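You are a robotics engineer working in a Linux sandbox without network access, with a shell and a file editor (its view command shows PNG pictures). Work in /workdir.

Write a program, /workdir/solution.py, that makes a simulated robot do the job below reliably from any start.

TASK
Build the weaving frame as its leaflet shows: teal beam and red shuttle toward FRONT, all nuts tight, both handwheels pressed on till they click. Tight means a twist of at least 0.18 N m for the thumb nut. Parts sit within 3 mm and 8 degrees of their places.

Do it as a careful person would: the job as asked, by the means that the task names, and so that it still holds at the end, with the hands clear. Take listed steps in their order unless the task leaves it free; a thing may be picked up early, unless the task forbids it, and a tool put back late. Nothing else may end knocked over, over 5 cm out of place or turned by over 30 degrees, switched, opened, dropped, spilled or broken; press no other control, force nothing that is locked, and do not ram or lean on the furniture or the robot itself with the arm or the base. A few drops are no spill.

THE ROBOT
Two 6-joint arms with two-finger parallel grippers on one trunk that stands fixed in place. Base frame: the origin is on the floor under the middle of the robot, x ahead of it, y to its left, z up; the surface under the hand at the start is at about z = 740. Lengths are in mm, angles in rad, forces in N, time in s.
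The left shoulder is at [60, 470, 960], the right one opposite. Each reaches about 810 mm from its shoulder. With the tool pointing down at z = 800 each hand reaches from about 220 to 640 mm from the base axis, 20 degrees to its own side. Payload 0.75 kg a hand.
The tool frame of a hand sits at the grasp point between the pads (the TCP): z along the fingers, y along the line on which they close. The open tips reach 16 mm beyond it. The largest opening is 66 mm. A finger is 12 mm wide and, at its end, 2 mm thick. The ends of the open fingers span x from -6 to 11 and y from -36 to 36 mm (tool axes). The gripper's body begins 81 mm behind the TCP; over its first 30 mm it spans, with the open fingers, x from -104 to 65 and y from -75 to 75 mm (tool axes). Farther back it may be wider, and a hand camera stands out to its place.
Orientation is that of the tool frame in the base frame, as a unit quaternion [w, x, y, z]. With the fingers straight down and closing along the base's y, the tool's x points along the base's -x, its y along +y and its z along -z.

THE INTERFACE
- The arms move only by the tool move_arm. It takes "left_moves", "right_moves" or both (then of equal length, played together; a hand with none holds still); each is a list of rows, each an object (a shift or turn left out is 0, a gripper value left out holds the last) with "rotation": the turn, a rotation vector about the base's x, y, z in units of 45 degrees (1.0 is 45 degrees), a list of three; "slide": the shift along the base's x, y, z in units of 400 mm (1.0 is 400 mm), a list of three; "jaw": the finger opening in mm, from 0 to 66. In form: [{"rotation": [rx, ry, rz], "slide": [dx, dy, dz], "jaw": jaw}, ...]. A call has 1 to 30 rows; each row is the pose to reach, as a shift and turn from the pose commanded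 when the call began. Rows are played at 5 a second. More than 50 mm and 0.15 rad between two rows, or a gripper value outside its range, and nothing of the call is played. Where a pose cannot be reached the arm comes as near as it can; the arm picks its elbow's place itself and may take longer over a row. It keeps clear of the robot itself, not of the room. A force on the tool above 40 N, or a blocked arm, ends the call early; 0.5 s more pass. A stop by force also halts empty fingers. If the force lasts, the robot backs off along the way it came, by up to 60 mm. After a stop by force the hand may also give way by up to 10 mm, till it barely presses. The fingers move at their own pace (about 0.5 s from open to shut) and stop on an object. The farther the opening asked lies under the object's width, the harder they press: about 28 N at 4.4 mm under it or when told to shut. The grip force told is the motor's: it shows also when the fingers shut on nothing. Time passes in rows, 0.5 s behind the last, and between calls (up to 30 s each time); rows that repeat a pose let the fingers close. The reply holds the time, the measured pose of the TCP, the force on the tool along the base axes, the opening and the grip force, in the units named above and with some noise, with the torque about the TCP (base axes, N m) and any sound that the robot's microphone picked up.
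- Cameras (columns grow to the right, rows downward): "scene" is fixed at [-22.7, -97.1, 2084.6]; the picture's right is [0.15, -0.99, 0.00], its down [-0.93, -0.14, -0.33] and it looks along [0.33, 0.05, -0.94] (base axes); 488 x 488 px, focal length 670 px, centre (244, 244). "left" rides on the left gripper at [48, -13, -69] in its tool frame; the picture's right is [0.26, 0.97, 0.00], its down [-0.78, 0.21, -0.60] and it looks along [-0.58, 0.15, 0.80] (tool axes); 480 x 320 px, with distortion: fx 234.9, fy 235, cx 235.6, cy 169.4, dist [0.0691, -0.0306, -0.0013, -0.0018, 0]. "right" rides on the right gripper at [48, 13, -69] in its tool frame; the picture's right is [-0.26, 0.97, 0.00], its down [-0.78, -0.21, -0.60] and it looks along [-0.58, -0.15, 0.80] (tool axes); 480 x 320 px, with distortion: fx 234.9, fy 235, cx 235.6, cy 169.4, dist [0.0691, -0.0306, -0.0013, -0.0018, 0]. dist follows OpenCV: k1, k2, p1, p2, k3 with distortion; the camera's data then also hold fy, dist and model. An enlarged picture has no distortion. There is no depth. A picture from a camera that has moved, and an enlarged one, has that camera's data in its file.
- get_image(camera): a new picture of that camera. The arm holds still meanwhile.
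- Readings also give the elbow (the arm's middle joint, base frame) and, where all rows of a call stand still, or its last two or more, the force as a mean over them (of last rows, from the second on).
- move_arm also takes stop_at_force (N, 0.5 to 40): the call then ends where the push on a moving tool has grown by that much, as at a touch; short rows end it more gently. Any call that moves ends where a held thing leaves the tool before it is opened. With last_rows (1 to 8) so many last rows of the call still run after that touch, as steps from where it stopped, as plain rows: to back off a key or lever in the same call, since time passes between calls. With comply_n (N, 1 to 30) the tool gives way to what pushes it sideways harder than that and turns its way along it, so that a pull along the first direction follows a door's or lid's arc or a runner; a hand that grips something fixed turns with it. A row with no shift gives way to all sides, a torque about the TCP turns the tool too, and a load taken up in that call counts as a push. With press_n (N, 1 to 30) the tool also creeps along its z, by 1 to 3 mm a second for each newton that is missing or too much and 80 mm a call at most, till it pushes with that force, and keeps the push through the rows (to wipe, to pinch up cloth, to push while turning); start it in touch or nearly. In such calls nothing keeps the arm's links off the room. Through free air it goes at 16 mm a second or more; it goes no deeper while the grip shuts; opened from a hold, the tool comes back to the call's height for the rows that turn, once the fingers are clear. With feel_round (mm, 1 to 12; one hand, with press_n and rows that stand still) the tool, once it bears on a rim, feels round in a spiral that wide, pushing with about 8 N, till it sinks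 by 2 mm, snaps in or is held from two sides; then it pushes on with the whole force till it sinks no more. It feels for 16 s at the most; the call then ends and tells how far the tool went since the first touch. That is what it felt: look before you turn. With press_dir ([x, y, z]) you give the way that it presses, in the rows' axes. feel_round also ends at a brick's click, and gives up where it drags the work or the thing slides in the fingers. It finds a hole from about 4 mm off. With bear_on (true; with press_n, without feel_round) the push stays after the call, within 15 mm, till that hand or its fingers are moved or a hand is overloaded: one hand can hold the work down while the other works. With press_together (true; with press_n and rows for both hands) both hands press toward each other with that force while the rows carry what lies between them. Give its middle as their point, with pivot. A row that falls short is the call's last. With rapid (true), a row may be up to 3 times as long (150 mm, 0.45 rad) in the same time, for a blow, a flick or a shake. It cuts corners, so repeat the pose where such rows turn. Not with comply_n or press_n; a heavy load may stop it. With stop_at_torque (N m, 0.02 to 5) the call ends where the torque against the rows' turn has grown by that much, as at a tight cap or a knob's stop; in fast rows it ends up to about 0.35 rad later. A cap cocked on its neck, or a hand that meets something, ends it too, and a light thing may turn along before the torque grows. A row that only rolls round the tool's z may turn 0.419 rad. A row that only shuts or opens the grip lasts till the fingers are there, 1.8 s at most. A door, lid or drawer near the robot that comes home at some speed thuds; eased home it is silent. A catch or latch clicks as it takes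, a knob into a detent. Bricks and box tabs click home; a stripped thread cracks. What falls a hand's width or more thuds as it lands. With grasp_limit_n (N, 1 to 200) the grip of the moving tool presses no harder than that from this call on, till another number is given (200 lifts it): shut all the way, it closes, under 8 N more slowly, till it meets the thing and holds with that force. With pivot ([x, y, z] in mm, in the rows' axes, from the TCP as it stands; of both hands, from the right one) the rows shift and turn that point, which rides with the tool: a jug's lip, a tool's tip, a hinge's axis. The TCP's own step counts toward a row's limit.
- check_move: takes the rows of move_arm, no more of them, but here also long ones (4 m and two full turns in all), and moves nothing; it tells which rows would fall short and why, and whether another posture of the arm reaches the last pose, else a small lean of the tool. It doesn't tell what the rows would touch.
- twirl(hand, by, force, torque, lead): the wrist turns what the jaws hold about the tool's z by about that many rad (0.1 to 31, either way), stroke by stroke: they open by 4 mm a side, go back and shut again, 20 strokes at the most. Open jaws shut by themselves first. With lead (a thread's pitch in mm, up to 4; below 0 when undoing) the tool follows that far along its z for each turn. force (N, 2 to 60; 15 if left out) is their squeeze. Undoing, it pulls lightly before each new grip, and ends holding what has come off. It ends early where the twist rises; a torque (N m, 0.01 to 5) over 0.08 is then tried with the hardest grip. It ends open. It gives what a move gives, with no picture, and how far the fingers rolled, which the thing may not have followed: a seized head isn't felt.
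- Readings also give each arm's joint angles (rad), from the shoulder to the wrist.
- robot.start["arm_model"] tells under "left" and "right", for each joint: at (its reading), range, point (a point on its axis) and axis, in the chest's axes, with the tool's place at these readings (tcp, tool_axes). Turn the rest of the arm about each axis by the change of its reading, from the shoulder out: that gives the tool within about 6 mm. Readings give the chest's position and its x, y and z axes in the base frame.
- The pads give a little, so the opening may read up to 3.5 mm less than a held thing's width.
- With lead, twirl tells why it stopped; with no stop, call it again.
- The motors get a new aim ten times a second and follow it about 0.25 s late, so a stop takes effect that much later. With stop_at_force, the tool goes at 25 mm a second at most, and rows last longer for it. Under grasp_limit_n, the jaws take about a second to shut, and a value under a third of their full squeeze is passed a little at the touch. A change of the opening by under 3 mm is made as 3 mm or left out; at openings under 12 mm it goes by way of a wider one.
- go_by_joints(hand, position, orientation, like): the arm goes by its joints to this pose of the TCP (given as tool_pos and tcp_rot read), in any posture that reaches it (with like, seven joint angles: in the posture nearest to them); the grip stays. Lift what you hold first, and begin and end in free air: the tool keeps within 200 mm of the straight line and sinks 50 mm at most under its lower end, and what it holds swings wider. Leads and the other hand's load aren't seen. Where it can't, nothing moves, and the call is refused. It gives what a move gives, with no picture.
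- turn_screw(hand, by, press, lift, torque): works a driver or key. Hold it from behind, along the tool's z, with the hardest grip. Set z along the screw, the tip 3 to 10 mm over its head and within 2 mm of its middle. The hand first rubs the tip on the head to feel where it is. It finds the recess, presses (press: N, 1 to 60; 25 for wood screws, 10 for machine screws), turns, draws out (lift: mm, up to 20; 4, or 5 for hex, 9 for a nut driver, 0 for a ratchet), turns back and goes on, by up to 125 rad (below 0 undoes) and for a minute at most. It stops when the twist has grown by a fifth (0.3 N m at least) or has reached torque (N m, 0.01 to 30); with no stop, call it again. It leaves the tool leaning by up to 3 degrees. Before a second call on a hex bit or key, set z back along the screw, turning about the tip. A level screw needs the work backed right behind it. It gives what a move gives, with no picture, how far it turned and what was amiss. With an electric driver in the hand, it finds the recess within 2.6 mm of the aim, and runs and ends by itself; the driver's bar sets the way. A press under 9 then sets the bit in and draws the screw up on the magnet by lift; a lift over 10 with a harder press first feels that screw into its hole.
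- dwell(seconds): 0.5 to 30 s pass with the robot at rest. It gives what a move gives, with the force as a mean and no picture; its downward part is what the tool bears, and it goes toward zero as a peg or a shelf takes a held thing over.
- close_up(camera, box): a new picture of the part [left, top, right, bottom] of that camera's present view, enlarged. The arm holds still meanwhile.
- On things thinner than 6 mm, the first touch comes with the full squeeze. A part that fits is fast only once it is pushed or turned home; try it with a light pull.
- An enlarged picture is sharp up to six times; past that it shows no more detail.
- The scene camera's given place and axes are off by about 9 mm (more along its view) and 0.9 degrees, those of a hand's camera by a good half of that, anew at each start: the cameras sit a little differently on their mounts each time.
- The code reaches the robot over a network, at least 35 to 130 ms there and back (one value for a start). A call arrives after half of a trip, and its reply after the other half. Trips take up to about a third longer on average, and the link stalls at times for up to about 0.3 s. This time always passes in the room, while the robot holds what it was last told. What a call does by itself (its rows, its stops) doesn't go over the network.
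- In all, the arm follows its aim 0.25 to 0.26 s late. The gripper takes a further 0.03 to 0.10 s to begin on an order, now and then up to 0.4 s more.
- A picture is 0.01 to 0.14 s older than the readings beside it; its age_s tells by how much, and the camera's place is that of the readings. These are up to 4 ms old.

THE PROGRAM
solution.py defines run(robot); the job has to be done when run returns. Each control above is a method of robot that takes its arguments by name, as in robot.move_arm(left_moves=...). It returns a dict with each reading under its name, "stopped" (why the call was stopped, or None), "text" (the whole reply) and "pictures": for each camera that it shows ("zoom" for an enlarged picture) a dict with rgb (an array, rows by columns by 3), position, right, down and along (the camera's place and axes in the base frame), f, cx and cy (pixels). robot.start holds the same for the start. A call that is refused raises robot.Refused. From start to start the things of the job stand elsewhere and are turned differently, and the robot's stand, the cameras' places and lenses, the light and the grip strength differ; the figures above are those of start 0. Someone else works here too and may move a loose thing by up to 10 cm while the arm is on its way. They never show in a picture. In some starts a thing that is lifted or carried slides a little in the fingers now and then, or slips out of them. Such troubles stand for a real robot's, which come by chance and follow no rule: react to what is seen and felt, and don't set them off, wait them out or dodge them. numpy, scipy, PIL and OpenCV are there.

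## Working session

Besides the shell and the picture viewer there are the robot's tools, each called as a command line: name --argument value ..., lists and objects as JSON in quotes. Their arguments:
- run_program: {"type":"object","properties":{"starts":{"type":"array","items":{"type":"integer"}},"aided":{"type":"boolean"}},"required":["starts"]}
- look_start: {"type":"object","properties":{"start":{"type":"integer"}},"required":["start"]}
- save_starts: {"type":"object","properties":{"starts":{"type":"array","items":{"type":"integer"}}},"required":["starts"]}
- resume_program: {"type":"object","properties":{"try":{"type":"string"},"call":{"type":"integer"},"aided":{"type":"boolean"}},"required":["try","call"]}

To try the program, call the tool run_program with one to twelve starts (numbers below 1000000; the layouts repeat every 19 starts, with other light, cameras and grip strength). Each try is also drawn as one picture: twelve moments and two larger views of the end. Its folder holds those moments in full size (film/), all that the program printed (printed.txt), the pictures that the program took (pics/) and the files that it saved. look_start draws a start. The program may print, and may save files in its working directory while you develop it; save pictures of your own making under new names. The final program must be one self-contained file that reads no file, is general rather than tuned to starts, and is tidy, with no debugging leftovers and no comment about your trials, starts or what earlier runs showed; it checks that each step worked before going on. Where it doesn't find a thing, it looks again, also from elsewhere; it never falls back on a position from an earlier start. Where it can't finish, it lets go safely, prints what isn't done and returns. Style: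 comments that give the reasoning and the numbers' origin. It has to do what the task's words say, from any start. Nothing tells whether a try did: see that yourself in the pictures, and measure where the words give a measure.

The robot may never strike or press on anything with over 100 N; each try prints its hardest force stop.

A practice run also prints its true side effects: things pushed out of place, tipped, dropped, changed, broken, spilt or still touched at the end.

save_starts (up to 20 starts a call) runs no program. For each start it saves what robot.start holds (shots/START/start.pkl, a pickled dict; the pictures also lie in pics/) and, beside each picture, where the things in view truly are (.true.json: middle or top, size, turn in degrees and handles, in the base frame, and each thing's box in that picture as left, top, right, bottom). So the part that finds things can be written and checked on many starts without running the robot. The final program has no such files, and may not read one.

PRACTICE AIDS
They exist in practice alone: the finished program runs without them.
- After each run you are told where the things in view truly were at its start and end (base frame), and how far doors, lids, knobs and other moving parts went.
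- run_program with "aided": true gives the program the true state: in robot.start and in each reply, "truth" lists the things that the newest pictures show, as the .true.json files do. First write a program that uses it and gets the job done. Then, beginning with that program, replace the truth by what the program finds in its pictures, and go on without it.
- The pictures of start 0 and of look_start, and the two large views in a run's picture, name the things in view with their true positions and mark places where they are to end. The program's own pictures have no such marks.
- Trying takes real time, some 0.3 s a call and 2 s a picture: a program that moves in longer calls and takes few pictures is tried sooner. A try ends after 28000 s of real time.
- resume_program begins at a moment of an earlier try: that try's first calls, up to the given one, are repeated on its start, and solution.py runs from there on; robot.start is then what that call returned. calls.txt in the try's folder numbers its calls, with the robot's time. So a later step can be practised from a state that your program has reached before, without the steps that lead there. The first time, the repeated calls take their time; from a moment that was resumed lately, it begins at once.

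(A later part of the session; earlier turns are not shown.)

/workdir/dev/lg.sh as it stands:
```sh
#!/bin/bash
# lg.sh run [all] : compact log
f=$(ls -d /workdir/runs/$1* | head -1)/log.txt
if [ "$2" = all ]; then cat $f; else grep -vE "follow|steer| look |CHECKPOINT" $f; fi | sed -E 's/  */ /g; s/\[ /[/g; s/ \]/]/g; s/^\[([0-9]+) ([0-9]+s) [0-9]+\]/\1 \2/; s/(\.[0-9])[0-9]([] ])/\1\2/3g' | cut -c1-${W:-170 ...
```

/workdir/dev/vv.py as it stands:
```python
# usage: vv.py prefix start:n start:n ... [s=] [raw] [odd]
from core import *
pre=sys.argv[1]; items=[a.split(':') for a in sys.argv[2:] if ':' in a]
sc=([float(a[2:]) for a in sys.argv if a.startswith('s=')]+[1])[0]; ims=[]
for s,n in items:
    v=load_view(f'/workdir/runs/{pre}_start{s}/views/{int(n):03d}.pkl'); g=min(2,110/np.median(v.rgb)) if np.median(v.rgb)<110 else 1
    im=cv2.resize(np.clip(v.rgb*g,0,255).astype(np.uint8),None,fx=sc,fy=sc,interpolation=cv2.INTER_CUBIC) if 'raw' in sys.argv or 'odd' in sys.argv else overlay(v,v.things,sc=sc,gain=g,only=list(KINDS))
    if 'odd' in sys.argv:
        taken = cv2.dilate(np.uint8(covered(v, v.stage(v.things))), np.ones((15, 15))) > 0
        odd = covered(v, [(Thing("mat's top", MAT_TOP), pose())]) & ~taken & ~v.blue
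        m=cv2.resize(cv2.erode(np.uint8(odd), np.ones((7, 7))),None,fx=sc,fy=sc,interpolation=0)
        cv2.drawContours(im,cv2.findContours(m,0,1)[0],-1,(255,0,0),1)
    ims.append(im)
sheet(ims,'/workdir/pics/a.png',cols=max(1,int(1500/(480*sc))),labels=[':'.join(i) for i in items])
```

View /workdir/pics/a.png

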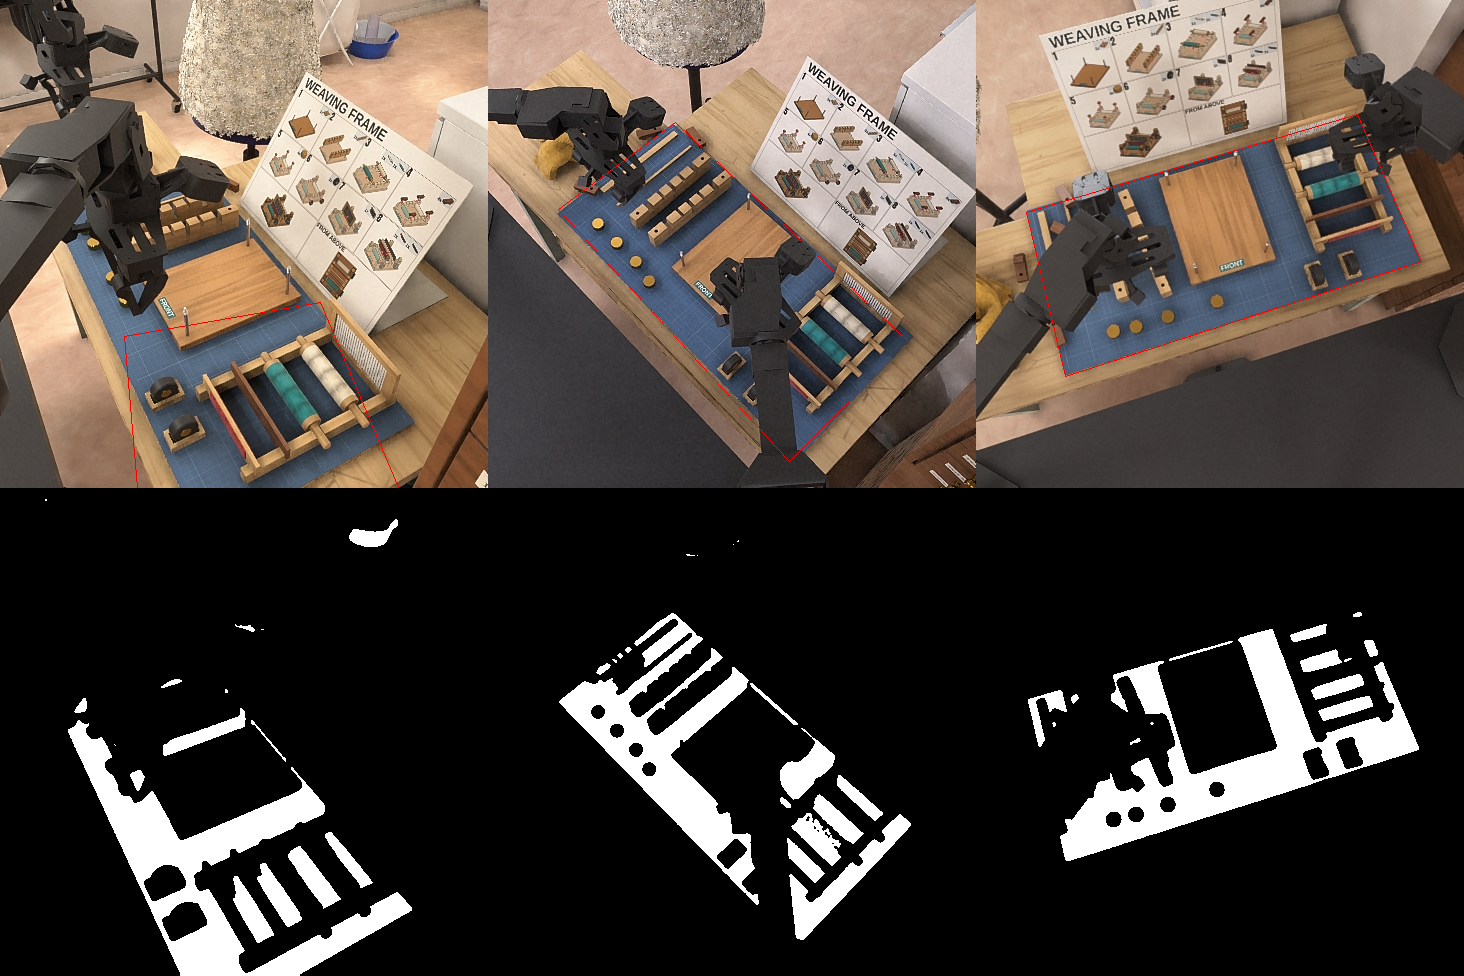

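```bash
cd /workdir; W=170 dev/lg.sh 057_start71 | head -40; cd dev; python vv.py 057 71:9 71:10 71:11 71:1 s=1.4 raw
```

```text
8 8s mount left [-1.28 4.12 -3.8 -8.4 -4.7 4.7] 0.98
30 38s mount right [-0.59 -3.67 -0.7 -3.3 -0.6 0.4] 0.98
44 58s found side 1.01 [40. 217.3 22.1] [0. -0. 1.] 1
44 58s found side 1.05 [39.9 155.3 22.3] [0. 0. 1.] -1
44 58s found wheel 0.62 [-137.9 -218.3 23.6] [0. 0.01 1.] 0
44 58s found nut 0.85 [-124.9 146.2 8.3] [-0.01 0. 1.] 178
44 58s found nut 0.84 [-124.9 270.1 8.4] [-0. -0. 1.] 0
44 58s found nut 0.84 [-124.9 208.2 8.4] [-0. -0. 1.] 0
44 58s found nut 0.75 [-134. 94.3 8.5] [-0. 0. 1.] -1
44 58s found cap 1.09 [113.2 379.1 -1.9] [0.17 -0.0 0.9] 162
44 58s found cap 1.01 [179.7 290.5 1.] [0.16 0.0 0.9] 80
44 58s found cap 0.98 [-84.8 360.7 2.4] [-0.01 0.1 0.9] 110
44 58s found cap 0.83 [-13.4 380.7 -1.4] [-0.18 0.0 0.9] -1
91 564s TROUBLE not to be found: base, teal beam, cream beam, heddle, shuttle, shed stick, wheel 
98 571s mount left [-1.23 4.02 -3.8 -9.1 -4.9 4.1] 0.98
120 601s mount right [-0.5 -3.7 -0.91 -3.87 -0.5 0.2] 0.98
144 717s found shed stick 0.53 [-35.8 -239.5 32.2] [-0.05 -0. 1.] -180
144 717s found wheel 0.69 [-211.2 241.6 83.7] [0. -0. 1.] -17
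183 1042s TROUBLE not to be found: base, teal beam, cream beam, heddle, shuttle 
190 1048s mount left [-1.12 3.97 -4.2 -9.3 -4.5 4.0] 0.98
212 1078s mount right [-0.57 -3.71 -0.8 -3.7 -0.3 0.1] 0.98
263 1408s lagging [7.68 -14.55 -0.9 -4.0 0.5 -34.3] [0.3 0.6 1.1 -0.0 1.3 1.1]
266 1430s lagging [-6.7 14.93 1.09 4.5 1.4 22.8] [1.0 0.5 1.3 -0.0 1.2 1.1]
273 1479s TROUBLE not to be found: base, teal beam, cream beam, heddle, shuttle 
280 1486s mount left [-1.2 4.05 -4.03 -8.9 -4.5 4.5] 0.98
302 1516s mount right [-0.53 -3.73 -0.8 -4.0 -0.2 -0.0] 0.97
363 1887s TROUBLE not to be found: base, teal beam, cream beam, heddle, shuttle 
370 1893s mount left [-1.26 4.07 -3.9 -8.8 -4.4 4.4] 0.98
392 1923s mount right [-0.45 -3.69 -1.0 -3.7 -0.1 0.1] 0.98
453 2300s TROUBLE not to be found: base, teal beam, cream beam, heddle, shuttle 
460 2307s mount left [-1.25 4.05 -3.9 -9.0 -4.4 4.5] 0.98
482 2337s mount right [-0.53 -3.69 -0.9 -3.6 -0.1 0.1] 0.97
527 2584s lagging [8. -16.31 -2.81 -1.0 3.1 -42.7] [0.3 0.6 1.1 -0.0 1.3 1.0]
530 2604s lagging [-7.09 16.48 2.0 6.2 0.5 39.0] [0.6 -0.6 2.2 -0. 1.5 0.6]
545 2704s TROUBLE not to be found: base, teal beam, cream beam, heddle, shuttle 
552 2711s mount left [-1.27 4.04 -3.8 -9.1 -4.7 4.3] 0.98
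574 2740s mount right [-0.53 -3.73 -0.9 -4.0 0.1 -0.0] 0.97
635 3142s TROUBLE not to be found: base, teal beam, cream beam, heddle, shuttle 
642 3149s mount left [-1.17 4.01 -4.1 -9.0 -4.4 4.2] 0.98
664 3179s mount right [-0.52 -3.74 -0.9 -4.0 -0.2 -0.0] 0.98
```

View /workdir/pics/a.png

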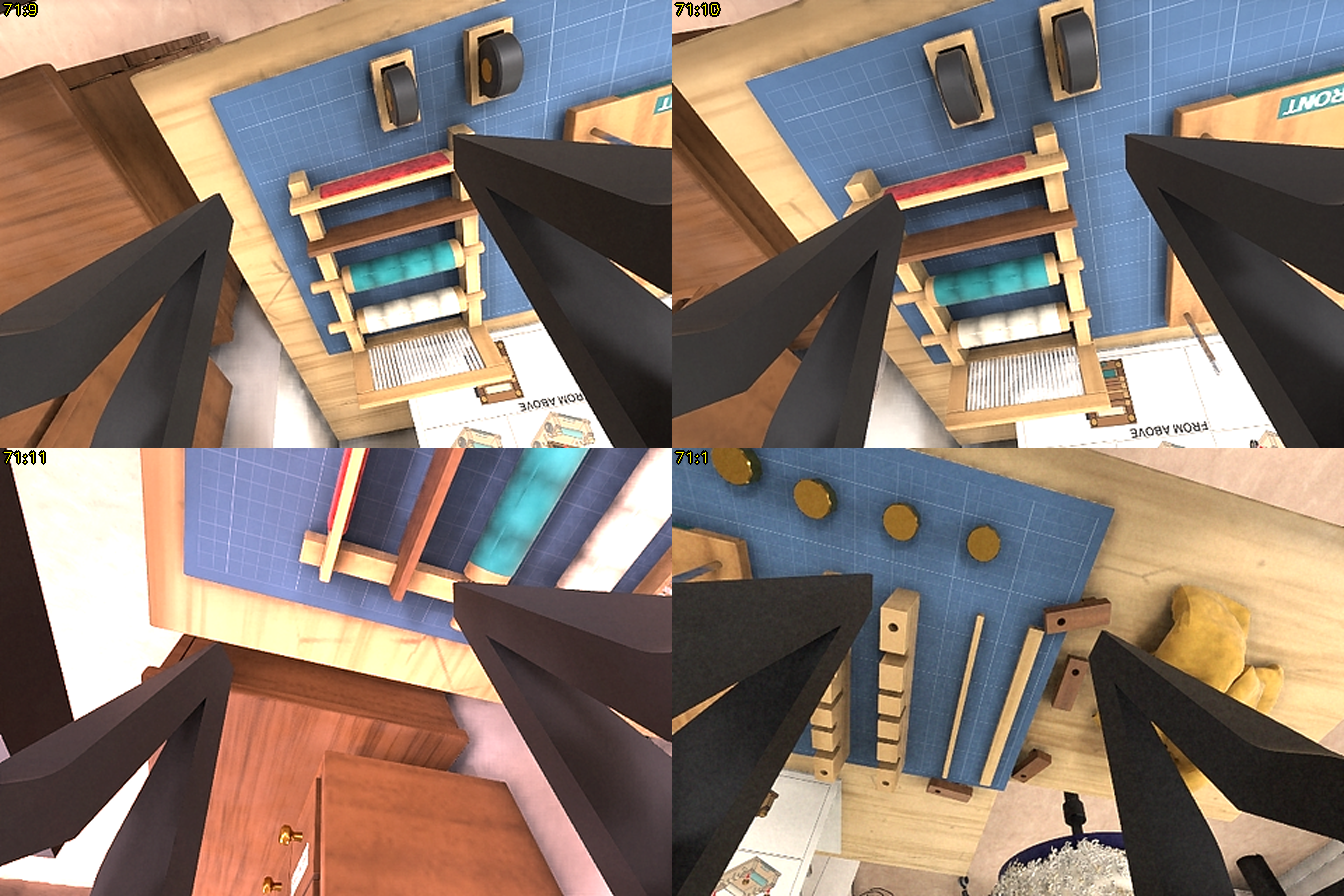

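```bash
cd /workdir; cat src/k_handling.py
```

```text
# ======================================================================================
# Taking parts, setting them down and putting them in.
# ======================================================================================

FRAME_SEEN = 0.6  # from afar; a frame that is off along its long edges reaches 0.5
BEARING = 7.0  # N upward; in free air the reading stays within 4 N
# The heights over its seat at which a part can catch on the frame: on the studs' tips, on
# the sides' tops with its shoulders, and on the rims of its slots.
CATCHES = {"side": (66,), "teal beam": (27, 20), "cream beam": (27, 20), "cap": (21, 6),
           "nut": (9,), "heddle": (34, 27), "shuttle": (20, 12), "shed stick": (20, 12)}
SLATS, BEAMS = ("heddle", "shuttle", "shed stick"), ("teal beam", "cream beam")


def apart(shape, A, B, weights=1):
    """How far any corner of a shape's box moves from one pose to the other."""
    corners = list(itertools.product(*zip(shape.low, shape.high)))
    return np.linalg.norm((carry(A, corners) - carry(B, corners)) * weights, axis=1).max()


def doubt_at_rest(part, mm=2.0):
    """The longer a lying part is, the less it can be tilted from how it was last seen."""
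    half, axes = (part.shape.high - part.shape.low) / 2, part.T[:3, :3]
    tilts = mm * np.minimum(1.5 * DEG, 0.6 / np.hypot(np.roll(half, 1), np.roll(half, 2)))
    spread = doubt_of(mm, mm / 2, 0, mm)
    spread[3:, 3:] += axes * tilts ** 2 @ axes.T
    return spread


def twin_like(name, T, like):
    """Of the poses that are the same as T for that part, the one nearest to another."""
    twins = GRASPS[name].twins if name in GRASPS else [pose()]
    if len(twins) > 2:  # round
        axis = unit(turn_of(twins[1]))
        return T @ spin(axis, turn_of(inverse(T) @ like) @ axis)
    return min(T @ twins, key=lambda twin: size_of(gap(twin, like))[1])


class Handling(Bench):
    def __init__(self, robot):
        super().__init__(robot)
        self.seats = [Seat(step, *seat) for step, seats in enumerate(STEPS) for seat in seats]
        self.rng = np.random.default_rng(0)
        self.grudges = collections.Counter()  # added costs of the grasps that have failed
        self.looked_into = []  # places on the mat that have seemed odd
        self.balks = []  # the arm, the seat and the frame's pose wherever a part did not go in

    @property
    def frame(self):
        return [self.base] + [seat.part for seat in self.seats if seat.part is not None]

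    @property
    def loose(self):
        return [part for part in self.parts[1:] if part.seat is None]

    @property
    def aboard(self):
        """The loose parts that lie on the base, and go where it goes."""
        return [part for part in self.loose if part.holder is None and part.T is not None
                and (np.abs(carry(inverse(self.base.T), part.middle)[:2]) < (115, 86)).all()]

    def put_frame(self, T):
        motion = T @ inverse(self.base.T)
        for part in self.frame + self.aboard:
            part.T = motion @ part.T

    def haunts(self, name):
        """A part that is lost may have stayed at a seat to which it was brought."""
        return super().haunts(name) + [self.base.T @ shift(y=-6 * (name == "wheel")) @ seat.last_held
                                       for seat in self.seats
                                       if seat.name == name and seat.tried and seat.part is None]

    def at_seat(self, part, seat):
        """Whether a part sits in a seat; a nut may be anywhere on its stud, a wheel on its stub."""
        off = (inverse(self.base.T @ seat.T) @ part.world)[:3, 3]
        play = {"nut": EZ * np.clip(off[2], 0, 9), "wheel": EY * np.clip(off[1], -13, 0)}
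        place = self.base.T @ pose(play.get(part.name, 0 * EZ)) @ seat.T
        return apart(part.shape, part.world, twin_like(part.name, place, part.world)) < 4

    def put_in(self, part, seat):
        part.seat, seat.part, seat.done = seat, part, part.name != "nut"
        if seat.done:
            part.T = twin_like(part.name, self.base.T @ seat.T, part.T)

    def unseat(self, part):
        if part.seat is not None:
            part.seat.part, part.seat.done, part.seat = None, False, None

    def measure(self, group, views, spread, tries=12, enough=ENOUGH):
        """Fits a group of things in the views; if they show poorly, then also from poses
        round about. Returns whether they showed."""
        start = [thing.world for thing in group]
        best = (-np.inf, 0, start)
        for k in range(tries + 1):
            wide = spread * (4 if k else 1)
            off = self.rng.multivariate_normal(np.zeros(6), wide) * min(k, 0.5 + k / 8)
            motion = nudge(start[0], off) @ inverse(start[0])
            poses, _, merit = fit(group, views, self.things, wide, (6.0, 3.0, 1.5),
                                  [motion @ T for T in start], start=start[0])
            if len(group) == 1:
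                poses[0] = twin_like(group[0].name, poses[0], start[0])
            # An unlikely pose has to agree with the pictures clearly better than a likely one.
            off = gap(start[0], poses[0])
            score = merit - 0.04 * (k > 0) - min(0.008 * off @ np.linalg.solve(spread, off), 0.12)
            best = max(best, (score, merit, poses), key=lambda entry: entry[0])
            if best[1] > SURE - 0.02 * k:
                break
        log('  measure', group[0].name, len(group), 'tries', k, best[1], gap(start[0], best[2][0]) * [1, 1, 1, 1e3, 1e3, 1e3])  #DEV
        if best[1] > enough:
            for thing, T in zip(group, best[2]):
                thing.T = T if thing.holder is None else inverse(thing.holder.tool) @ T
        return best[1] > enough

    def measure_load(self, arm, views, doubt=1.0, enough=ENOUGH):
        """A held part may slide between the fingers and swing about their closing line; else
        they keep it in their middle and square to their faces."""
        part, axes = arm.load, arm.tool[:3, :3]
        grasp = GRASPS[part.name].poses[part.grasp] @ pose(PINCH)
        part.T = nudge(pose(PINCH), gap(pose(PINCH), part.T @ grasp) * (1, 0, 1, 0, 1, 0)) @ inverse(grasp)
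        lever = part.world[:3, 3] - carry(arm.tool, PINCH)
        slopes = np.block([[axes, np.cross(axes.T, lever).T], [np.zeros((3, 3)), axes]])
        # A nut's tilt hardly shows, and its weight has no lever to swing it.
        swings = [0.5, 0.7, 1.0] if part.name == "nut" else [0.8, 3.0, 0.6] if part.name in SLATS else [1.5, 3.0, 1.0]
        spread = slopes @ np.diag(np.r_[1.5, 0.5, 1.5, np.array(swings) * DEG] ** 2) @ slopes.T
        if not self.measure([part], views, spread * doubt ** 2, int(12 * doubt ** 2), enough):
            raise Trouble(f"the {part.name} does not show in the hand", part)
        part.grasp, twin = GRASPS[part.name].nearest(inverse(part.T), part.grasp)
        part.T = part.T @ twin

    def measure_frame(self, view):
        """From close by, many of the frame's edges are wood on wood and do not show."""
        return self.measure(self.frame, [view], doubt_of(0.7, 0.15, 0.04, 0.3), 0, enough=0.4)

    def find_frame(self, *arms):
        """Steps back for a view of the whole frame, and searches for it if it has moved."""
        last, views = self.base.T, []
        riders = [(part, inverse(last) @ part.T) for part in self.frame[1:]]
        rest = [thing for thing in self.things if thing not in self.frame + self.aboard]
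        for distance, heading in ((240, None), (300, 45), (300, -45), (380, 0)):
            for arm in arms or self.nearest_arms(self.base.middle):
                view = self.view_of(arm, self.base.middle, distance, heading)
                if view is not None:
                    views.append(view)
                    break
            else:
                continue
            best = try_at(self.base, last, views, rest, 1, riders)
            if best[0] < FRAME_SEEN:
                places = [shift(x, y) @ last for x, y in itertools.product((-26, 0, 26), repeat=2)]
                places += [T for T in likely_places("base", views, rest, self.heights(self.parts), 2)
                           if T[:3, 0] @ last[:3, 0] > 0]
                for rough in (1.8, 1):
                    tries = sorted((try_at(self.base, T, views, rest, rough, riders) for T in places),
                                   key=lambda pair: -pair[0])
                    best, places = tries[0], [T for _, T in tries[:3]]
            log('  frame', best[0], gap(last, best[1]) * [1, 1, 1, 1e3, 1e3, 1e3])  #DEV
            if best[0] > (FRAME_SEEN if len(views) < 3 else ENOUGH):
                self.put_frame(flat(*best[1][:2, 3], 0, yaw_of(best[1])))
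                self.measure_frame(view)
                return
        raise Trouble("the frame is not to be found", self.base)

    def check_mat(self, view):
        """Someone else may have put a part where the mat is taken to be bare."""
        taken = cv2.dilate(np.uint8(covered(view, view.stage(self.things))), np.ones((15, 15))) > 0
        red, _, blue = cv2.split(cv2.GaussianBlur(view.rgb, (0, 0), 1.2))
        # In deep shade the mat is no longer blue, but it does not turn warm.
        odd = covered(view, [(Thing("mat's top", MAT_TOP), pose())]) & ~taken & (red > 1.05 * blue + 8)
        spots = on_level(view, np.argwhere(cv2.erode(np.uint8(odd), np.ones((7, 7))))[:, ::-1], 0.0)
        for place in self.looked_into:
            spots = spots[np.linalg.norm(spots - place, axis=1) > 30]
        area = (view.depth(spots) ** 2).sum() / view.f ** 2
        log('  odd', area)  #DEV
        if area > 200:  # mm², two fifths of a nut
            self.looked_into.append(spots[np.linalg.norm(spots - np.median(spots, 0), axis=1).argmin()])
            raise Trouble("something unknown lies on the mat", place=self.looked_into[-1])

    def reach_for(self, arm, thing, grasp):
        """Brings the open fingers down round a thing that was just measured. The shoulder
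        sticks and then slips, now and then too far; then the hand comes in anew."""
        goal = thing.T @ grasp
        for within in (2.5, 3.0, 4.0):
            arm.line(backed_off(goal, 25), backed_off(goal, 9), pace=14)
            for off in (5, 1.3, 0.3, 0.3):
                if off > 1 or size_of(gap(arm.tool @ pose(PINCH), goal @ pose(PINCH)))[0] > 1.3:
                    arm.steer(backed_off(goal, off), PINCH)
            miss = carry(inverse(goal) @ arm.tool, PINCH) - PINCH
            log('  reached', miss)  #DEV
            if np.linalg.norm(miss) < within:
                return
        raise Trouble(f"the fingers did not get round the {thing.name}", thing)

    def take(self, move):
        arm, part = move.arm, move.part
        part.T = planned = part.T @ move.twin
        opening = squeeze((part.T @ move.grasp)[None], move.width, self.heights([part]))[1][0]
        self.travel(arm, arm.model.joints(backed_off(part.T @ move.grasp, HOVER)), opening)
        view = arm.look()
        if not self.measure([part], [view], doubt_at_rest(part)):
            raise Trouble(f"the {part.name} is not where it was", part)
        self.check_mat(view)
        if apart(part.shape, planned, part.T) > 6:
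            raise Trouble(f"the {part.name} lies otherwise than planned for")
        self.reach_for(arm, part, move.grasp)
        lying = inverse(arm.tool) @ part.T
        arm.grip(0)
        log('  gripped', arm.opening, move.width)  #DEV
        # The tips may come down on the shuttle's yarn, which is 4.5 mm thicker than its wood.
        if not -4.5 < arm.opening - move.width < 3 + 3 * (part.name == "shuttle"):
            raise Trouble(f"the fingers shut to {arm.opening} mm on the {part.name}", part)
        part.T, part.grasp, part.holder, arm.load = lying, move.number, arm, part
        if not (part.name == "wheel" and move.seat is not None and self.at_seat(part, move.seat)):
            arm.line(shift(z=35) @ arm.tool, pace=12)
            self.measure_load(arm, [arm.look()])

    def release(self, arm, opening):
        part = arm.load
        if part is not None:
            part.T, part.holder, arm.load = part.world, None, None
        arm.grip(max(opening, arm.opening + 4.5))

    def let_go(self, arm, opening):
        self.release(arm, opening)
        arm.line(backed_off(arm.tool, 12), backed_off(arm.tool, HOVER), pace=12)

    def best_twin(self, arm, goal, back=np.zeros(3)):
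        """The twin of a goal that suits the load as it lies in the hand, and the opening with
        which to let go there. The load comes from so far back."""
        part, grasps = arm.load, GRASPS[arm.load.name]
        goals, heights = goal @ grasps.twins, self.heights()
        tools = goals @ inverse(part.T)
        for judged in (tools, goals @ grasps.poses[part.grasp]):
            cost, openings = squeeze(judged, grasps.widths[part.grasp], heights)
            cost += np.maximum(strain(arm, judged), strain(arm, pose(back) @ judged))
            cost += 0.1 * np.abs(arm.model.joints(tools) - arm.q).max(1)
            cost[~(bearable(arm, tools, heights) & bearable(arm, pose(back) @ tools, heights))] = np.inf
            if part.name == "nut":  # the first stroke has to be long enough to start the thread
                cost -= 0.3 * arm.side * arm.model.joints(tools)[:, 5]
            if np.isfinite(cost.min()):
                return goals[cost.argmin()], openings[cost.argmin()]
        raise Trouble(f"as it lies in the hand, the {part.name} cannot be set down as planned")

    def lower(self, arm, goal, point, end, stride=2.5):
        """Steers the load down till a point of it is at that height over its goal, or till it
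        bears on something. Returns the height at which it stays."""
        at, target = carry(arm.load.T, point), carry(goal, point)
        off = carry(arm.tool, at) - target
        owed = 0.0  # how far the arm has fallen behind; friction alone accounts for up to 8 mm
        for _ in range(60):
            if off[2] < end + 0.5 or arm.force[2] > BEARING or owed > (11 if arm.force[2] > 3 else 20):
                break
            step = min(stride / max(np.linalg.norm(off[:2]), 1), off[2] - end + 0.7)
            arm.steer(shift(z=off[2] - step) @ goal @ inverse(arm.load.T), at)
            before, off = off, carry(arm.tool, at) - target
            owed = max(owed + 0.8 * step - (before - off)[2], 0)
        log('  lowered', off[2], 'of', end, 'owed', owed, gap(arm.load.world, goal) * [1, 1, 1, 1e3, 1e3, 1e3], arm.force)  #DEV
        return off[2]

    def park(self, move):
        arm, part = move.arm, move.part
        goal, opening = self.best_twin(arm, move.goal)
        self.travel(arm, arm.model.joints(shift(z=30) @ goal @ inverse(part.T)))
        view = arm.look()
        self.measure_load(arm, [view])
        self.check_mat(view)
        goal = twin_like(part.name, goal, part.world)
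        arm.line(shift(z=4) @ goal @ inverse(part.T), pace=12)
        self.lower(arm, goal, part.shape.middle, 0.5)
        self.let_go(arm, opening)
        part.T = lay(part.name, part.T, self.heights([part]))
        if not self.measure([part], [arm.look()], doubt_at_rest(part, 2.5)):
            raise Trouble(f"the {part.name} is not where it was set down", part)

    def side_views(self, arm, part, T, more=(), shunned=()):
        """The joint readings and tool poses from which an arm's camera sees the face of a long
        part at pose T, best first, and their costs. more: what else may hide it."""
        target, points = carry(T, part.shape.middle), carry(T, SKINS[part.name][::5])
        q, poses = (np.concatenate(v) for v in zip(*[self.outlooks(arm, target, far)[:2]
                                                     for far in (190, 230, 280)]))
        mount = arm.model.mount()
        cameras = (poses @ mount)[:, :3, 3]
        sight = unit(target - cameras)
        cost = (np.linalg.norm(target - cameras, axis=1) / 150 + 0.15 * np.abs(q - arm.q).max(1)
                + 4 * np.linalg.norm(np.abs(sight @ T[:3, :3]) - (0.66, 0.3, 0.69), axis=1))
        for view in shunned:
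            cost += 1.5 * (sight @ unit(target - view.T[:3, 3]) > np.cos(15 * DEG))
        # Both ends should be in the picture, and clear of the fingers.
        ends = inverse(poses @ mount) @ T @ np.array([[0, 0], both(75), [12, 12], [1, 1]])
        ends = (ends[:, :3] / ends[:, 2:3]).swapaxes(1, 2).reshape(-1, 3)
        lost = cast([(Thing("fingers", fingers_shape(WIDEST)), inverse(mount))], np.zeros(3), ends)[1] != UNKNOWN
        cost += (lost | (np.abs(ends[:, :2]) > (0.95, 0.66)).any(1)).reshape(-1, 2).sum(1)
        stage = [(thing, thing.T) for thing in self.frame if thing is not part] + list(more)
        cells = np.rint(6 * sight) @ (400, 20, 1)
        for cell in np.unique(cells):
            camera = cameras[cells == cell].mean(0)
            met = cast(stage, camera, unit(points - camera))[0]
            cost[cells == cell] += 6 * np.mean(met < np.linalg.norm(points - camera, axis=1) - 4)
        best = np.argsort(cost)[:900]
        best = best[self.heights().clear(poses[best], arm.outline(), 12.0)]
        return q[best], poses[best], cost[best]

    def watch(self, arm, goal):
        """A hand's camera sees a slat that it holds only edge-on, so the other one comes to
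        look at it from the side, where nothing hides its goal. Returns whether it could."""
        other, tool = arm.other, goal @ inverse(arm.load.T)
        q, poses, cost = self.side_views(other, arm.load, shift(z=12) @ goal,
                                         [(Thing("body", BODY), tool), arm.riders(tool)[0]])
        free = (other.off_other_arm(q) > 130) & (other.off_other(poses, other.outline()) > 60)
        log('  watch', free.sum(), cost[free][:1])  #DEV
        if free.any():
            self.travel(other, q[free][0], WIDEST, alone=False)
        return free.any()

    def look_across(self, part, shunned):
        """A view of a long part from the side, by either arm, and from elsewhere than before."""
        offers = [(cost[0], arm, q[0]) for arm in self.arms
                  for q, _, cost in [self.side_views(arm, part, part.T, (), shunned)] if len(q)]
        if not offers:
            return None
        _, arm, q = min(offers, key=lambda offer: offer[0])
        self.travel(arm, q, WIDEST)
        return arm.look()

    def measure_both(self, arm, watched):
        """Measures the frame and the load over it. Returns whether the frame showed."""
        views = [arm.other.look()] if watched else []
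        views.append(arm.look())
        shows = [self.measure_frame(view) for view in views]
        if watched and all(shows):
            # The cameras differ by half a millimetre; the frame brings them to agree.
            seen = fit(self.frame, views[:1], self.things, doubt_of(0.7, 0.3, 0.04, 0.3), (3.0, 1.5))
            views[0].T = self.base.T @ inverse(seen[0][0]) @ views[0].T
        self.measure_load(arm, views, enough=0.38)  # against the frame, wood shows poorly
        return any(shows)

    def hover(self, arm, goal, height):
        """Takes the load straight up to a height over its goal, and only then squares it."""
        part = arm.load
        tool = shift(z=height) @ goal @ inverse(part.T)
        low = carry(part.world, part.shape.corners)[:, 2].min() - carry(goal, part.shape.corners)[:, 2].min()
        if low < height:
            arm.line(shift(z=height + 5 - low) @ arm.tool, pace=10)
        arm.line(shift(z=5) @ tool, tool, pace=12)
        if size_of(gap(arm.tool, tool))[0] > 8 and arm.home_in(shift(z=3) @ tool, 4) > 8:
            raise Trouble(f"the {arm.name} arm does not get the {part.name} over its place")

    def guided(self, part, goal):
        """Past a catch the frame itself guides a part, and knows better than the cameras. The
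        goal, moved to where the part is in the ways that are settled."""
        off, axes = gap(goal, part.world), self.base.T[:3, :3]
        passed = [catch > off[2] + 2.5 for catch in CATCHES[part.name]]
        settled = (passed[-1] or passed[0] and part.name == "cap", passed[0], 0)
        aside = axes @ (np.clip(off[:3] @ axes, -4, 4) * settled)
        return nudge(goal, np.r_[aside, 0, 0, np.clip(off[5], -0.05, 0.05) * passed[-1]])

    def sink(self, arm, goal, depth):
        """Lowers the load to a height over its goal, feeling for the way where it catches.
        Returns whether it got there. The hand's height tells, however the load has swung."""
        part = arm.load
        for _ in range(4):
            height = self.lower(arm, self.guided(part, goal), np.zeros(3), depth, 2.0)
            if height < max(depth + 1.5, 2.5):
                return True
            # A nut sinks too little to be felt, and what is jammed only needs a small shake.
            if part.name == "nut" or not arm.feel_in(part.T[:3, 3], -EZ, 1 / max(part.shape.radius, 45),
                                                     1 if height < CATCHES[part.name][-1] - 12 else 3):
                break
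        return False

    def insert(self, move):
        """Lowers the load into its seat, with a look after each place where it can catch.
        Returns the opening with which to let go, and the arm that has the better view."""
        arm, part, seat = move.arm, move.part, move.seat
        catches, floor = CATCHES[part.name], LET_GO["nut"] * (part.name == "nut")
        goal, opening = self.best_twin(arm, self.base.T @ seat.last_held)
        place = shift(z=-LET_GO.get(part.name, 0)) @ inverse(self.base.T) @ goal
        over = shift(z=catches[0] + 20) @ place @ inverse(part.T)
        self.travel(arm, arm.model.joints(self.base.T @ over))
        watched, stalled, failures = False, False, 0
        for peck in range(24):
            if not watched and (failures == 3 or peck == 0 and part.name in SLATS):
                watched = self.watch(arm, self.base.T @ place)
            # The hand and its load may hide nearly all of the frame.
            shows = self.measure_both(arm, watched)
            if not shows and peck == 0:
                self.find_frame(arm)
                self.travel(arm, arm.model.joints(self.base.T @ over))
                watched = watched and self.watch(arm, self.base.T @ place)
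                shows = self.measure_both(arm, watched)
            if not shows and watched:
                raise Trouble("the frame is not where it was", self.base)
            goal = twin_like(part.name, self.base.T @ place, part.world)
            goal = nudge(goal, _LOG.get('inject', np.zeros(6)))  #DEV
            height = part.world[2, 3] - goal[2, 3]
            tilted = apart(part.shape, part.world, shift(z=height) @ self.guided(part, goal)) > 3
            if part.name in SLATS + BEAMS:  # with both ends in their slots, it cannot go astray
                tilted &= height + STUD_Y * abs(part.world[2, 1]) > catches[-1] - 2
            log('  peck', peck, 'height', height, tilted, gap(part.world, goal) * [1, 1, 1, 1e3, 1e3, 1e3])  #DEV
            if part.name == "nut" and height < floor + 1.5 and not tilted:
                return opening, arm
            if peck == 0 or tilted or stalled:
                failures += peck > 0
                if failures > 8:
                    break
                # What the cameras cannot tell is found by trying to the side, spread evenly.
                aside = 0.6 * np.sqrt(failures) * np.exp(2.4j * failures)
                goal = shift(aside.real, aside.imag) @ goal
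                if not bearable(arm, np.array([shift(z=floor) @ goal @ inverse(part.T)]), self.heights())[0]:
                    raise Trouble(f"the {part.name} has turned too far in the fingers")
                height = catches[0] + 7
                self.hover(arm, goal, height)
            depth = max([catch - 4.5 for catch in catches if catch < height + 2.5], default=0)
            if depth == 0 and height > 10:
                arm.line(shift(z=4) @ self.guided(part, goal) @ inverse(part.T), pace=8)
            # A long part that keeps catching with one end is put in by feel alone.
            if depth < floor + 3 or failures > 1 and part.name in SLATS + BEAMS:
                depth = floor
            stalled = not self.sink(arm, goal, depth)
            # A side that binds on its studs would take the frame up with it; let go, it drops.
            binds = part.name == "side" and part.world[2, 3] - goal[2, 3] < catches[0] - 12
            if depth == 0 and (binds or not stalled):
                return opening, arm.other if watched else arm
        raise Trouble(f"the {part.name} does not go in", part)

    def sits(self, part, seat, views):
        """Whether these views show a part in a seat."""
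        part.T = goal = twin_like(part.name, self.base.T @ seat.T, part.T)
        if part.name in SLATS + BEAMS:
            # Its long edges agree in part even with one end, or both, on top of the sides.
            rise = CATCHES[part.name][-1]
            poses = [goal @ shift(z=up * rise) @ spin(EX, tip * rise / 140)
                     for up, tip in ((0, 0), (0.5, 1), (0.5, -1), (1, 0))]
            merits = np.array([[fit([part], [view], self.things, doubt_of(1.2, 0.8, 0.3, 0.8), (3.0, 1.5), [T])[2]
                                for T in poses] for view in views])
            seated, *others = merits.sum(0)
            part.T = poses[merits.sum(0).argmax()]
            log('  SEATED?', part.name, merits.round(2).tolist())  #DEV
            return merits[:, 0].max() > 0.42 and seated > max(others) + 0.16 - 0.04 * len(views)
        shows = self.measure([part], views, doubt_at_rest(part, 1.2) + doubt_of(0, 1.3, 0, 0))
        log('  SEATED?', part.name, shows, apart(part.shape, part.T, goal), gap(goal, part.T) * [1, 1, 1, 1e3, 1e3, 1e3])  #DEV
        if not (shows and apart(part.shape, part.T, goal) < 4):
            return False
        part.T = goal
        return True

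    def confirm(self, arm, part, seat):
        """Looks whether a part that was let go sits in its seat: from where an arm is, if one
        is given, and from elsewhere if need be."""
        long, views = part.name in SLATS + BEAMS, []
        for k, heading in enumerate((None,) * (arm is not None) + (60, -60, 0)):
            if k == 1 + long:  # the frame itself may have been moved
                self.find_frame()
            if heading is None:
                view = arm.look()
            else:
                view = self.look_across(part, views) if long else self.look_at(part.middle, 150, heading)
            if view is not None:
                self.measure_frame(view)
                views = views * long + [view]
                if self.sits(part, seat, views):
                    return None if part.seat else self.put_in(part, seat)
        self.unseat(part)
        raise Trouble(f"the {part.name} does not sit in its place", part)
```

```bash
cd /workdir; cat dev/lg.sh; cat dev/vv.py; W=150 dev/lg.sh 057_start69 | grep -n -i -E "cap|TROUBLE" | head -80
```

```text
#!/bin/bash
# lg.sh run [all] : compact log
f=$(ls -d /workdir/runs/$1* | head -1)/log.txt
if [ "$2" = all ]; then cat $f; else grep -vE "follow|steer| look |CHECKPOINT" $f; fi | sed -E 's/  */ /g; s/\[ /[/g; s/ \]/]/g; s/^\[([0-9]+) ([0-9]+s) [0-9]+\]/\1 \2/; s/(\.[0-9])[0-9]([] ])/\1\2/3g' | cut -c1-${W:-170}
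# usage: vv.py prefix start:n start:n ... [s=] [raw] [odd]
from core import *
pre=sys.argv[1]; items=[a.split(':') for a in sys.argv[2:] if ':' in a]
sc=([float(a[2:]) for a in sys.argv if a.startswith('s=')]+[1])[0]; ims=[]
for s,n in items:
    v=load_view(f'/workdir/runs/{pre}_start{s}/views/{int(n):03d}.pkl'); g=min(2,110/np.median(v.rgb)) if np.median(v.rgb)<110 else 1
    im=cv2.resize(np.clip(v.rgb*g,0,255).astype(np.uint8),None,fx=sc,fy=sc,interpolation=cv2.INTER_CUBIC) if 'raw' in sys.argv or 'odd' in sys.argv else overlay(v,v.things,sc=sc,gain=g,only=list(KINDS))
    if 'odd' in sys.argv:
        taken = cv2.dilate(np.uint8(covered(v, v.stage(v.things))), np.ones((15, 15))) > 0
        odd = covered(v, [(Thing("mat's top", MAT_TOP), pose())]) & ~taken & ~v.blue
        m=cv2.resize(cv2.erode(np.uint8(odd), np.ones((7, 7))),None,fx=sc,fy=sc,interpolation=0)
        cv2.drawContours(im,cv2.findContours(m,0,1)[0],-1,(255,0,0),1)
    ims.append(im)
sheet(ims,'/workdir/pics/a.png',cols=max(1,int(1500/(480*sc))),labels=[':'.join(i) for i in items])
14:44 58s found cap 1.06 [150.8 332.1 10.7] [0.01 0.0 1.] 66
15:44 58s found cap 0.95 [64.4 386.2 0.5] [0.02 1. 0.0] -1
16:44 58s found cap 0.9 [42.5 300.2 7.8] [0.17 -0.03 0.9] 166
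17:44 58s found cap 0.79 [-70.7 327.7 23.6] [0.33 -0.0 -0.9] 81
101:193 245s MOVE cap left 2.18 to [-95. 70.] lean [0.26 0. -0.9]
102:196 255s measure cap 1 tries 0 1.02 [0.03 -0.0 -0.2 15.6 -24.0 -2.0]
106:204 263s measure cap 1 tries 0 0.92 [-0.06 0.7 -0.4 7.2 -14.8 4.8]
108:206 267s measure cap 1 tries 0 0.93 [-0.17 0.3 0.0 -13.8 28.1 -1.6]
115:219 287s measure cap 1 tries 0 0.91 [0.13 0.2 0.2 -10.1 -14.3 1.9]
119:233 299s measure cap 1 tries 5 0.65 [0.67 -0.2 -1.2 2.6 1.1 3.2]
120:233 299s SEATED? cap True 1.51 [0.67 -0.2 -1.2 2.6 1.1 3.2]
121:233 299s MOVE cap left 4.95 to [95. 70.] lean [-0.26 0. -0.9]
122:236 307s measure cap 1 tries 0 1.0 [-0.2 0.36 0.22 33.6 15.5 7.0]
126:244 314s measure cap 1 tries 0 1.04 [0.74 -0.3 -0.6 -3.8 -28.4 18.0]
128:246 317s measure cap 1 tries 0 0.82 [0.42 -0.0 -0.2 2.8 -15.4 19.8]
134:255 329s measure cap 1 tries 0 0.81 [1.1 -0.37 3.2 2.0 -143.6 12.7]
136:255 329s TROUBLE the cap has turned too far in the fingers 
159:293 394s TROUBLE the nut is not where it was 
211:361 478s MOVE cap left 2.15 to [95. 70.] lean [0. 0. -1.]
213:365 492s measure cap 1 tries 0 0.94 [0.18 -0.2 0.5 5.5 -25.8 12.6]
217:375 500s measure cap 1 tries 0 0.98 [0.01 -0.2 -0.1 4.9 -7.3 8.8]
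221:389 511s measure cap 1 tries 6 0.64 [-0.39 0.6 -0.5 -5.5 4.9 -2.1]
222:389 511s SEATED? cap True 1.02 [-0.39 0.6 -0.5 -5.5 4.9 -2.1]
249:419 549s MOVE cap left 9.07 to [80.96 233.8 10.] lean [0. 0.9 -0.2]
251:422 557s measure cap 1 tries 1 0.75 [0.04 0.3 -0.1 -24.9 10.6 -8.3]
255:428 563s measure cap 1 tries 0 0.98 [0.27 1.2 -0.5 20.2 -5.1 0.4]
256:430 566s measure cap 1 tries 0 0.86 [0.22 0.0 -0.0 0.2 -0.1 0.0]
259:438 574s measure cap 1 tries 0 0.98 [-0.22 -0.9 -0.8 -14.1 3.0 6.9]
260:438 574s MOVE cap left 5.81 to [95. -70.] lean [0. 0.71 -0.7]
261:440 576s measure cap 1 tries 0 0.92 [-0.08 -0.1 -0.0 -5.6 -12.6 -9.8]
265:448 584s measure cap 1 tries 0 1.1 [0.28 0.64 -0.4 8.7 -5.1 -0.0]
267:451 594s measure cap 1 tries 0 0.97 [-0.26 0.1 0.0 -5.3 -1.3 -3.6]
271:464 604s measure cap 1 tries 0 1.06 [-0.19 -0.2 0.0 5.6 1.5 -8.2]
275:483 620s measure cap 1 tries 0 0.83 [-0.81 -0.2 0.9 -3.7 5.5 7.4]
276:483 620s SEATED? cap True 1.57 [-0.81 -0.2 0.9 -3.7 5.5 7.4]
291:501 653s MOVE cap left 10.36 to [44.7 246.21 10.] lean [0. -0.8 0.5]
293:505 663s measure cap 1 tries 12 0.47 [1.53 1.6 -0.6 -25.4 -83.0 66.1]
294:505 663s TROUBLE the cap is not where it was 
300:513 676s measure cap 1 tries 6 0.57 [-0.2 3.55 -0.4 11.7 72.6 18.8]
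301:513 676s MOVE cap left 11.34 to [69.82 199.5 10.] lean [0. -0.7 0.6]
302:515 681s measure cap 1 tries 8 0.59 [1.75 -0.6 -2.6 -85.9 110.8 13.0]
304:515 681s TROUBLE the cap lies otherwise than planned for 
307:519 688s MOVE cap left 10.77 to [4.26 249.5 10.] lean [0. -0.7 0.7]
309:522 694s measure cap 1 tries 9 0.58 [0.13 0.5 -0.7 -33.1 10.4 1.2]
313:530 702s measure cap 1 tries 12 0.5 [4.64 -1.42 -0.0 7.8 -78.1 97.2]
314:530 702s TROUBLE the cap does not show in the hand 
317:536 712s measure cap 1 tries 3 0.72 [7.09 -0.6 -2.3 165.3 -155.2 263.4]
318:536 712s MOVE cap left 11.38 to [-7.29 247.6 10.] lean [0. -0.7 0.7]
319:540 725s measure cap 1 tries 12 0.48 [0.37 0.3 2.6 85.1 63.5 31.6]
320:540 725s TROUBLE the cap does not show in the hand 
323:547 740s measure cap 1 tries 2 0.72 [4.41 -0.9 -2.1 128.1 22.0 272.9]
324:547 740s MOVE cap left 11.88 to [-7.14 219.0 10.] lean [0. -0.7 0.7]
325:550 748s measure cap 1 tries 12 0.32 [-1.12 -0.0 2.1 -60.2 -9.4 3.0]
326:550 748s TROUBLE the cap does not show in the hand 
329:556 759s measure cap 1 tries 2 0.71 [4.32 -0.9 -1.7 116.4 31.4 267.8]
330:556 759s MOVE cap left 12.38 to [-29.34 240.1 10.] lean [0. -0.7 0.7]
331:560 773s measure cap 1 tries 12 0.43 [0.74 0.9 2.7 102.2 4.5 25.7]
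332:560 773s TROUBLE the cap does not show in the hand 
335:567 789s measure cap 1 tries 9 0.59 [2.9 -0.36 1.9 -30.3 145.5 154.5]
336:567 789s MOVE cap left 12.88 to [-29.2 204.74 10.] lean [0. -0.7 0.7]
337:570 798s measure cap 1 tries 12 0.36 [-1.76 -1.9 2.1 -14.4 -150.6 -12.9]
338:570 798s TROUBLE the cap does not show in the hand 
341:576 809s measure cap 1 tries 2 0.72 [3.79 -0.9 -3.7 158.5 -147.7 263.8]
342:576 809s MOVE cap left 13.43 to [55.02 251.0 10.] lean [0. -0.7 0.7]
343:580 823s measure cap 1 tries 10 0.55 [0.78 0.6 3.8 187.3 -41.7 32.2]
346:588 833s measure cap 1 tries 6 0.75 [-5.35 -7.4 -1.2 -6.8 7.3 302.8]
347:588 833s MOVE cap left 7.24 to [-95. -70.] lean [0. -0.62 -0.7]
348:591 844s measure cap 1 tries 0 0.8 [0.68 2.08 0.2 12.1 -15.5 8.1]
352:599 852s measure cap 1 tries 11 0.54 [0.73 1.9 0.1 -51.8 29.7 -2.3]
354:601 859s measure cap 1 tries 0 0.84 [0.43 0.7 1.3 13.7 -8.6 -14.0]
358:610 866s measure cap 1 tries 0 0.98 [0.09 -0.1 -0.5 -9.9 1.8 -19.5]
362:623 877s measure cap 1 tries 0 0.83 [0.07 -0.7 -0.4 1.1 3.8 5.3]
363:623 877s SEATED? cap True 0.93 [0.07 -0.7 -0.4 1.1 3.8 5.3]
505:955 1455s TROUBLE a nut is not on its stud 
656:1266 1923s measure cap 1 tries 9 0.59 [0.37 -0.1 -0.5 0.7 5.9 6.6]
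657:1266 1923s SEATED? cap True 0.96 [0.37 -0.1 -0.5 0.7 5.9 6.6]
658:1266 1923s measure cap 1 tries 0 0.77 [0.44 -0.0 -0.5 3.8 4.8 -4.7]
659:1266 1923s SEATED? cap True 1.0 [0.44 -0.07 -0.5 3.8 4.8 -4.7]
660:1266 1923s measure cap 1 tries 0 0.83 [1.05 -0.6 -0.3 8.4 -8.6 -5.0]
661:1266 1923s SEATED? cap True 1.35 [1.05 -0.6 -0.3 8.4 -8.6 -5.0]
```

```bash
cd /workdir; grep -E "^\[(50[1-9]|5[1-9][0-9]|6[0-2][0-9]) " runs/057_start69/log.txt | grep -E "look|MOVE|gripped" | sed -E 's/  */ /g' | cut -c1-60 | head -50; grep -E "^\[(44|126[0-9]) " runs/057_start69/log.txt | grep look | cut -c1-40; ls runs/057_start69
```

```text
[501 653s 1398] #83 look right True [ 0.4 0.1 -0. 1. 0.6 0.8
[501 653s 1398] MOVE cap left 10.36 to [ 44.7 246.21 10. ] l
[505 663s 1406] #84 look left True [ 0.1 -0. -0. -0.6 -0.2 -
[510 671s 1413] #85 look left True [ 0.3 0.4 0.2 -0.6 0.7 -0
[513 676s 1418] #86 look left True [ 0.3 0. -0.1 -0.3 0.2 0.
[513 676s 1418] MOVE cap left 11.34 to [ 69.82 199.51 10. ] 
[515 681s 1422] #87 look left True [ 0.1 0. 0.2 0.6 -0.4 0.2
[519 688s 1427] #88 look left True [ 0.3 0.6 0.3 -0.7 1.3 -0
[519 688s 1428] MOVE cap left 10.77 to [ 4.26 249.5 10. ] le
[522 694s 1432] #89 look left True [ 0.2 -0.2 -0. 1.1 -0.7 0
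[528 700s 1441] gripped 55.8 56
[530 702s 1445] #90 look left True [-0.1 -0.1 -0.2 -0.3 -0.9
[535 712s 1459] #91 look right True [ 0.1 0. -0. 1. -0.5 0.2
[536 712s 1460] #92 look left False [0. 0. 0. 0. 0. 0.] Fals
[536 712s 1461] MOVE cap left 11.38 to [ -7.29 247.67 10. ] 
[540 725s 1478] #93 look left True [-0. -0.1 -0.2 1.2 -0.7 0
[546 740s 1496] #94 look right True [-0. 0.1 -0. -0.1 -0.4 -
[547 740s 1497] #95 look left False [0. 0. 0. 0. 0. 0.] Fals
[547 740s 1498] MOVE cap left 11.88 to [ -7.14 219.02 10. ] 
[550 748s 1509] #96 look left True [-0.2 -0.1 0.1 -0.8 0.3 0
[555 759s 1522] #97 look right True [ 0.1 -0.1 -0.2 0.9 -0.8
[556 759s 1523] #98 look left False [0. 0. 0. 0. 0. 0.] Fals
[556 759s 1524] MOVE cap left 12.38 to [-29.34 240.19 10. ] 
[560 773s 1540] #99 look left True [-0.1 0.1 0.1 0.3 -1.1 0.
[566 789s 1561] #100 look right True [ 0.2 0.1 -0. 0.7 -0.5 
[567 789s 1563] #101 look left False [0. 0. 0. 0. 0. 0.] Fal
[567 789s 1565] MOVE cap left 12.88 to [-29.2 204.74 10. ] l
[570 798s 1577] #102 look left True [-0.3 0.5 -0.3 0.4 -1.2 
[575 809s 1592] #103 look right True [ 0.1 -0.1 -0.3 0.8 -1.
[576 809s 1593] #104 look left False [0. 0. 0. 0. 0. 0.] Fal
[576 809s 1594] MOVE cap left 13.43 to [ 55.02 251.07 10. ] 
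[580 823s 1612] #105 look left True [-0.4 -0.1 -0.2 0.2 -1.1
[588 833s 1642] #106 look left True [ 0. -0.2 0. -0.1 -0.6 -
[588 833s 1642] MOVE cap left 7.24 to [-95. -70.] lean [ 0. 
[591 844s 1651] #107 look left True [ 0.1 0.1 0.1 -2.4 0.6 1
[597 850s 1659] gripped 55.3 56
[599 852s 1664] #108 look left True [ 0.4 0.1 0.1 -1.6 0.7 2
[601 859s 1674] #109 look left True [ 0.6 -0.1 0.1 -0.9 0.1 
[610 866s 1692] #110 look left True [ 0.3 -0.3 -0. -0. 0.1 0
[623 877s 1738] #111 look left True [ 0.6 0. -0.1 -0.6 -0. -
[623 877s 1738] MOVE nut left 2.29 to [-95. -70.] lean [ 0. 
[626 887s 1745] #112 look left True [ 0. -0.3 -0.2 0.4 0.5 -
[44 58s 60] #16 look right True [ 0.3 -0
[1260 1908s 4589] #203 look left True [-
[1262 1911s 4591] #204 look left True [-
[1264 1918s 4598] #205 look left True [-
[1266 1923s 4601] #206 look left False [
[1269 1932s 4609] #207 look right True [
calls.txt
film
film.png
log.txt
pics
printed.txt
solution.py
state
views
```

```bash
cd /workdir/dev; python vv.py 057 69:84 69:89 69:90 69:92 69:106 69:107 69:109 69:111 69:205 s=1 raw
```

```text
(no output)
```

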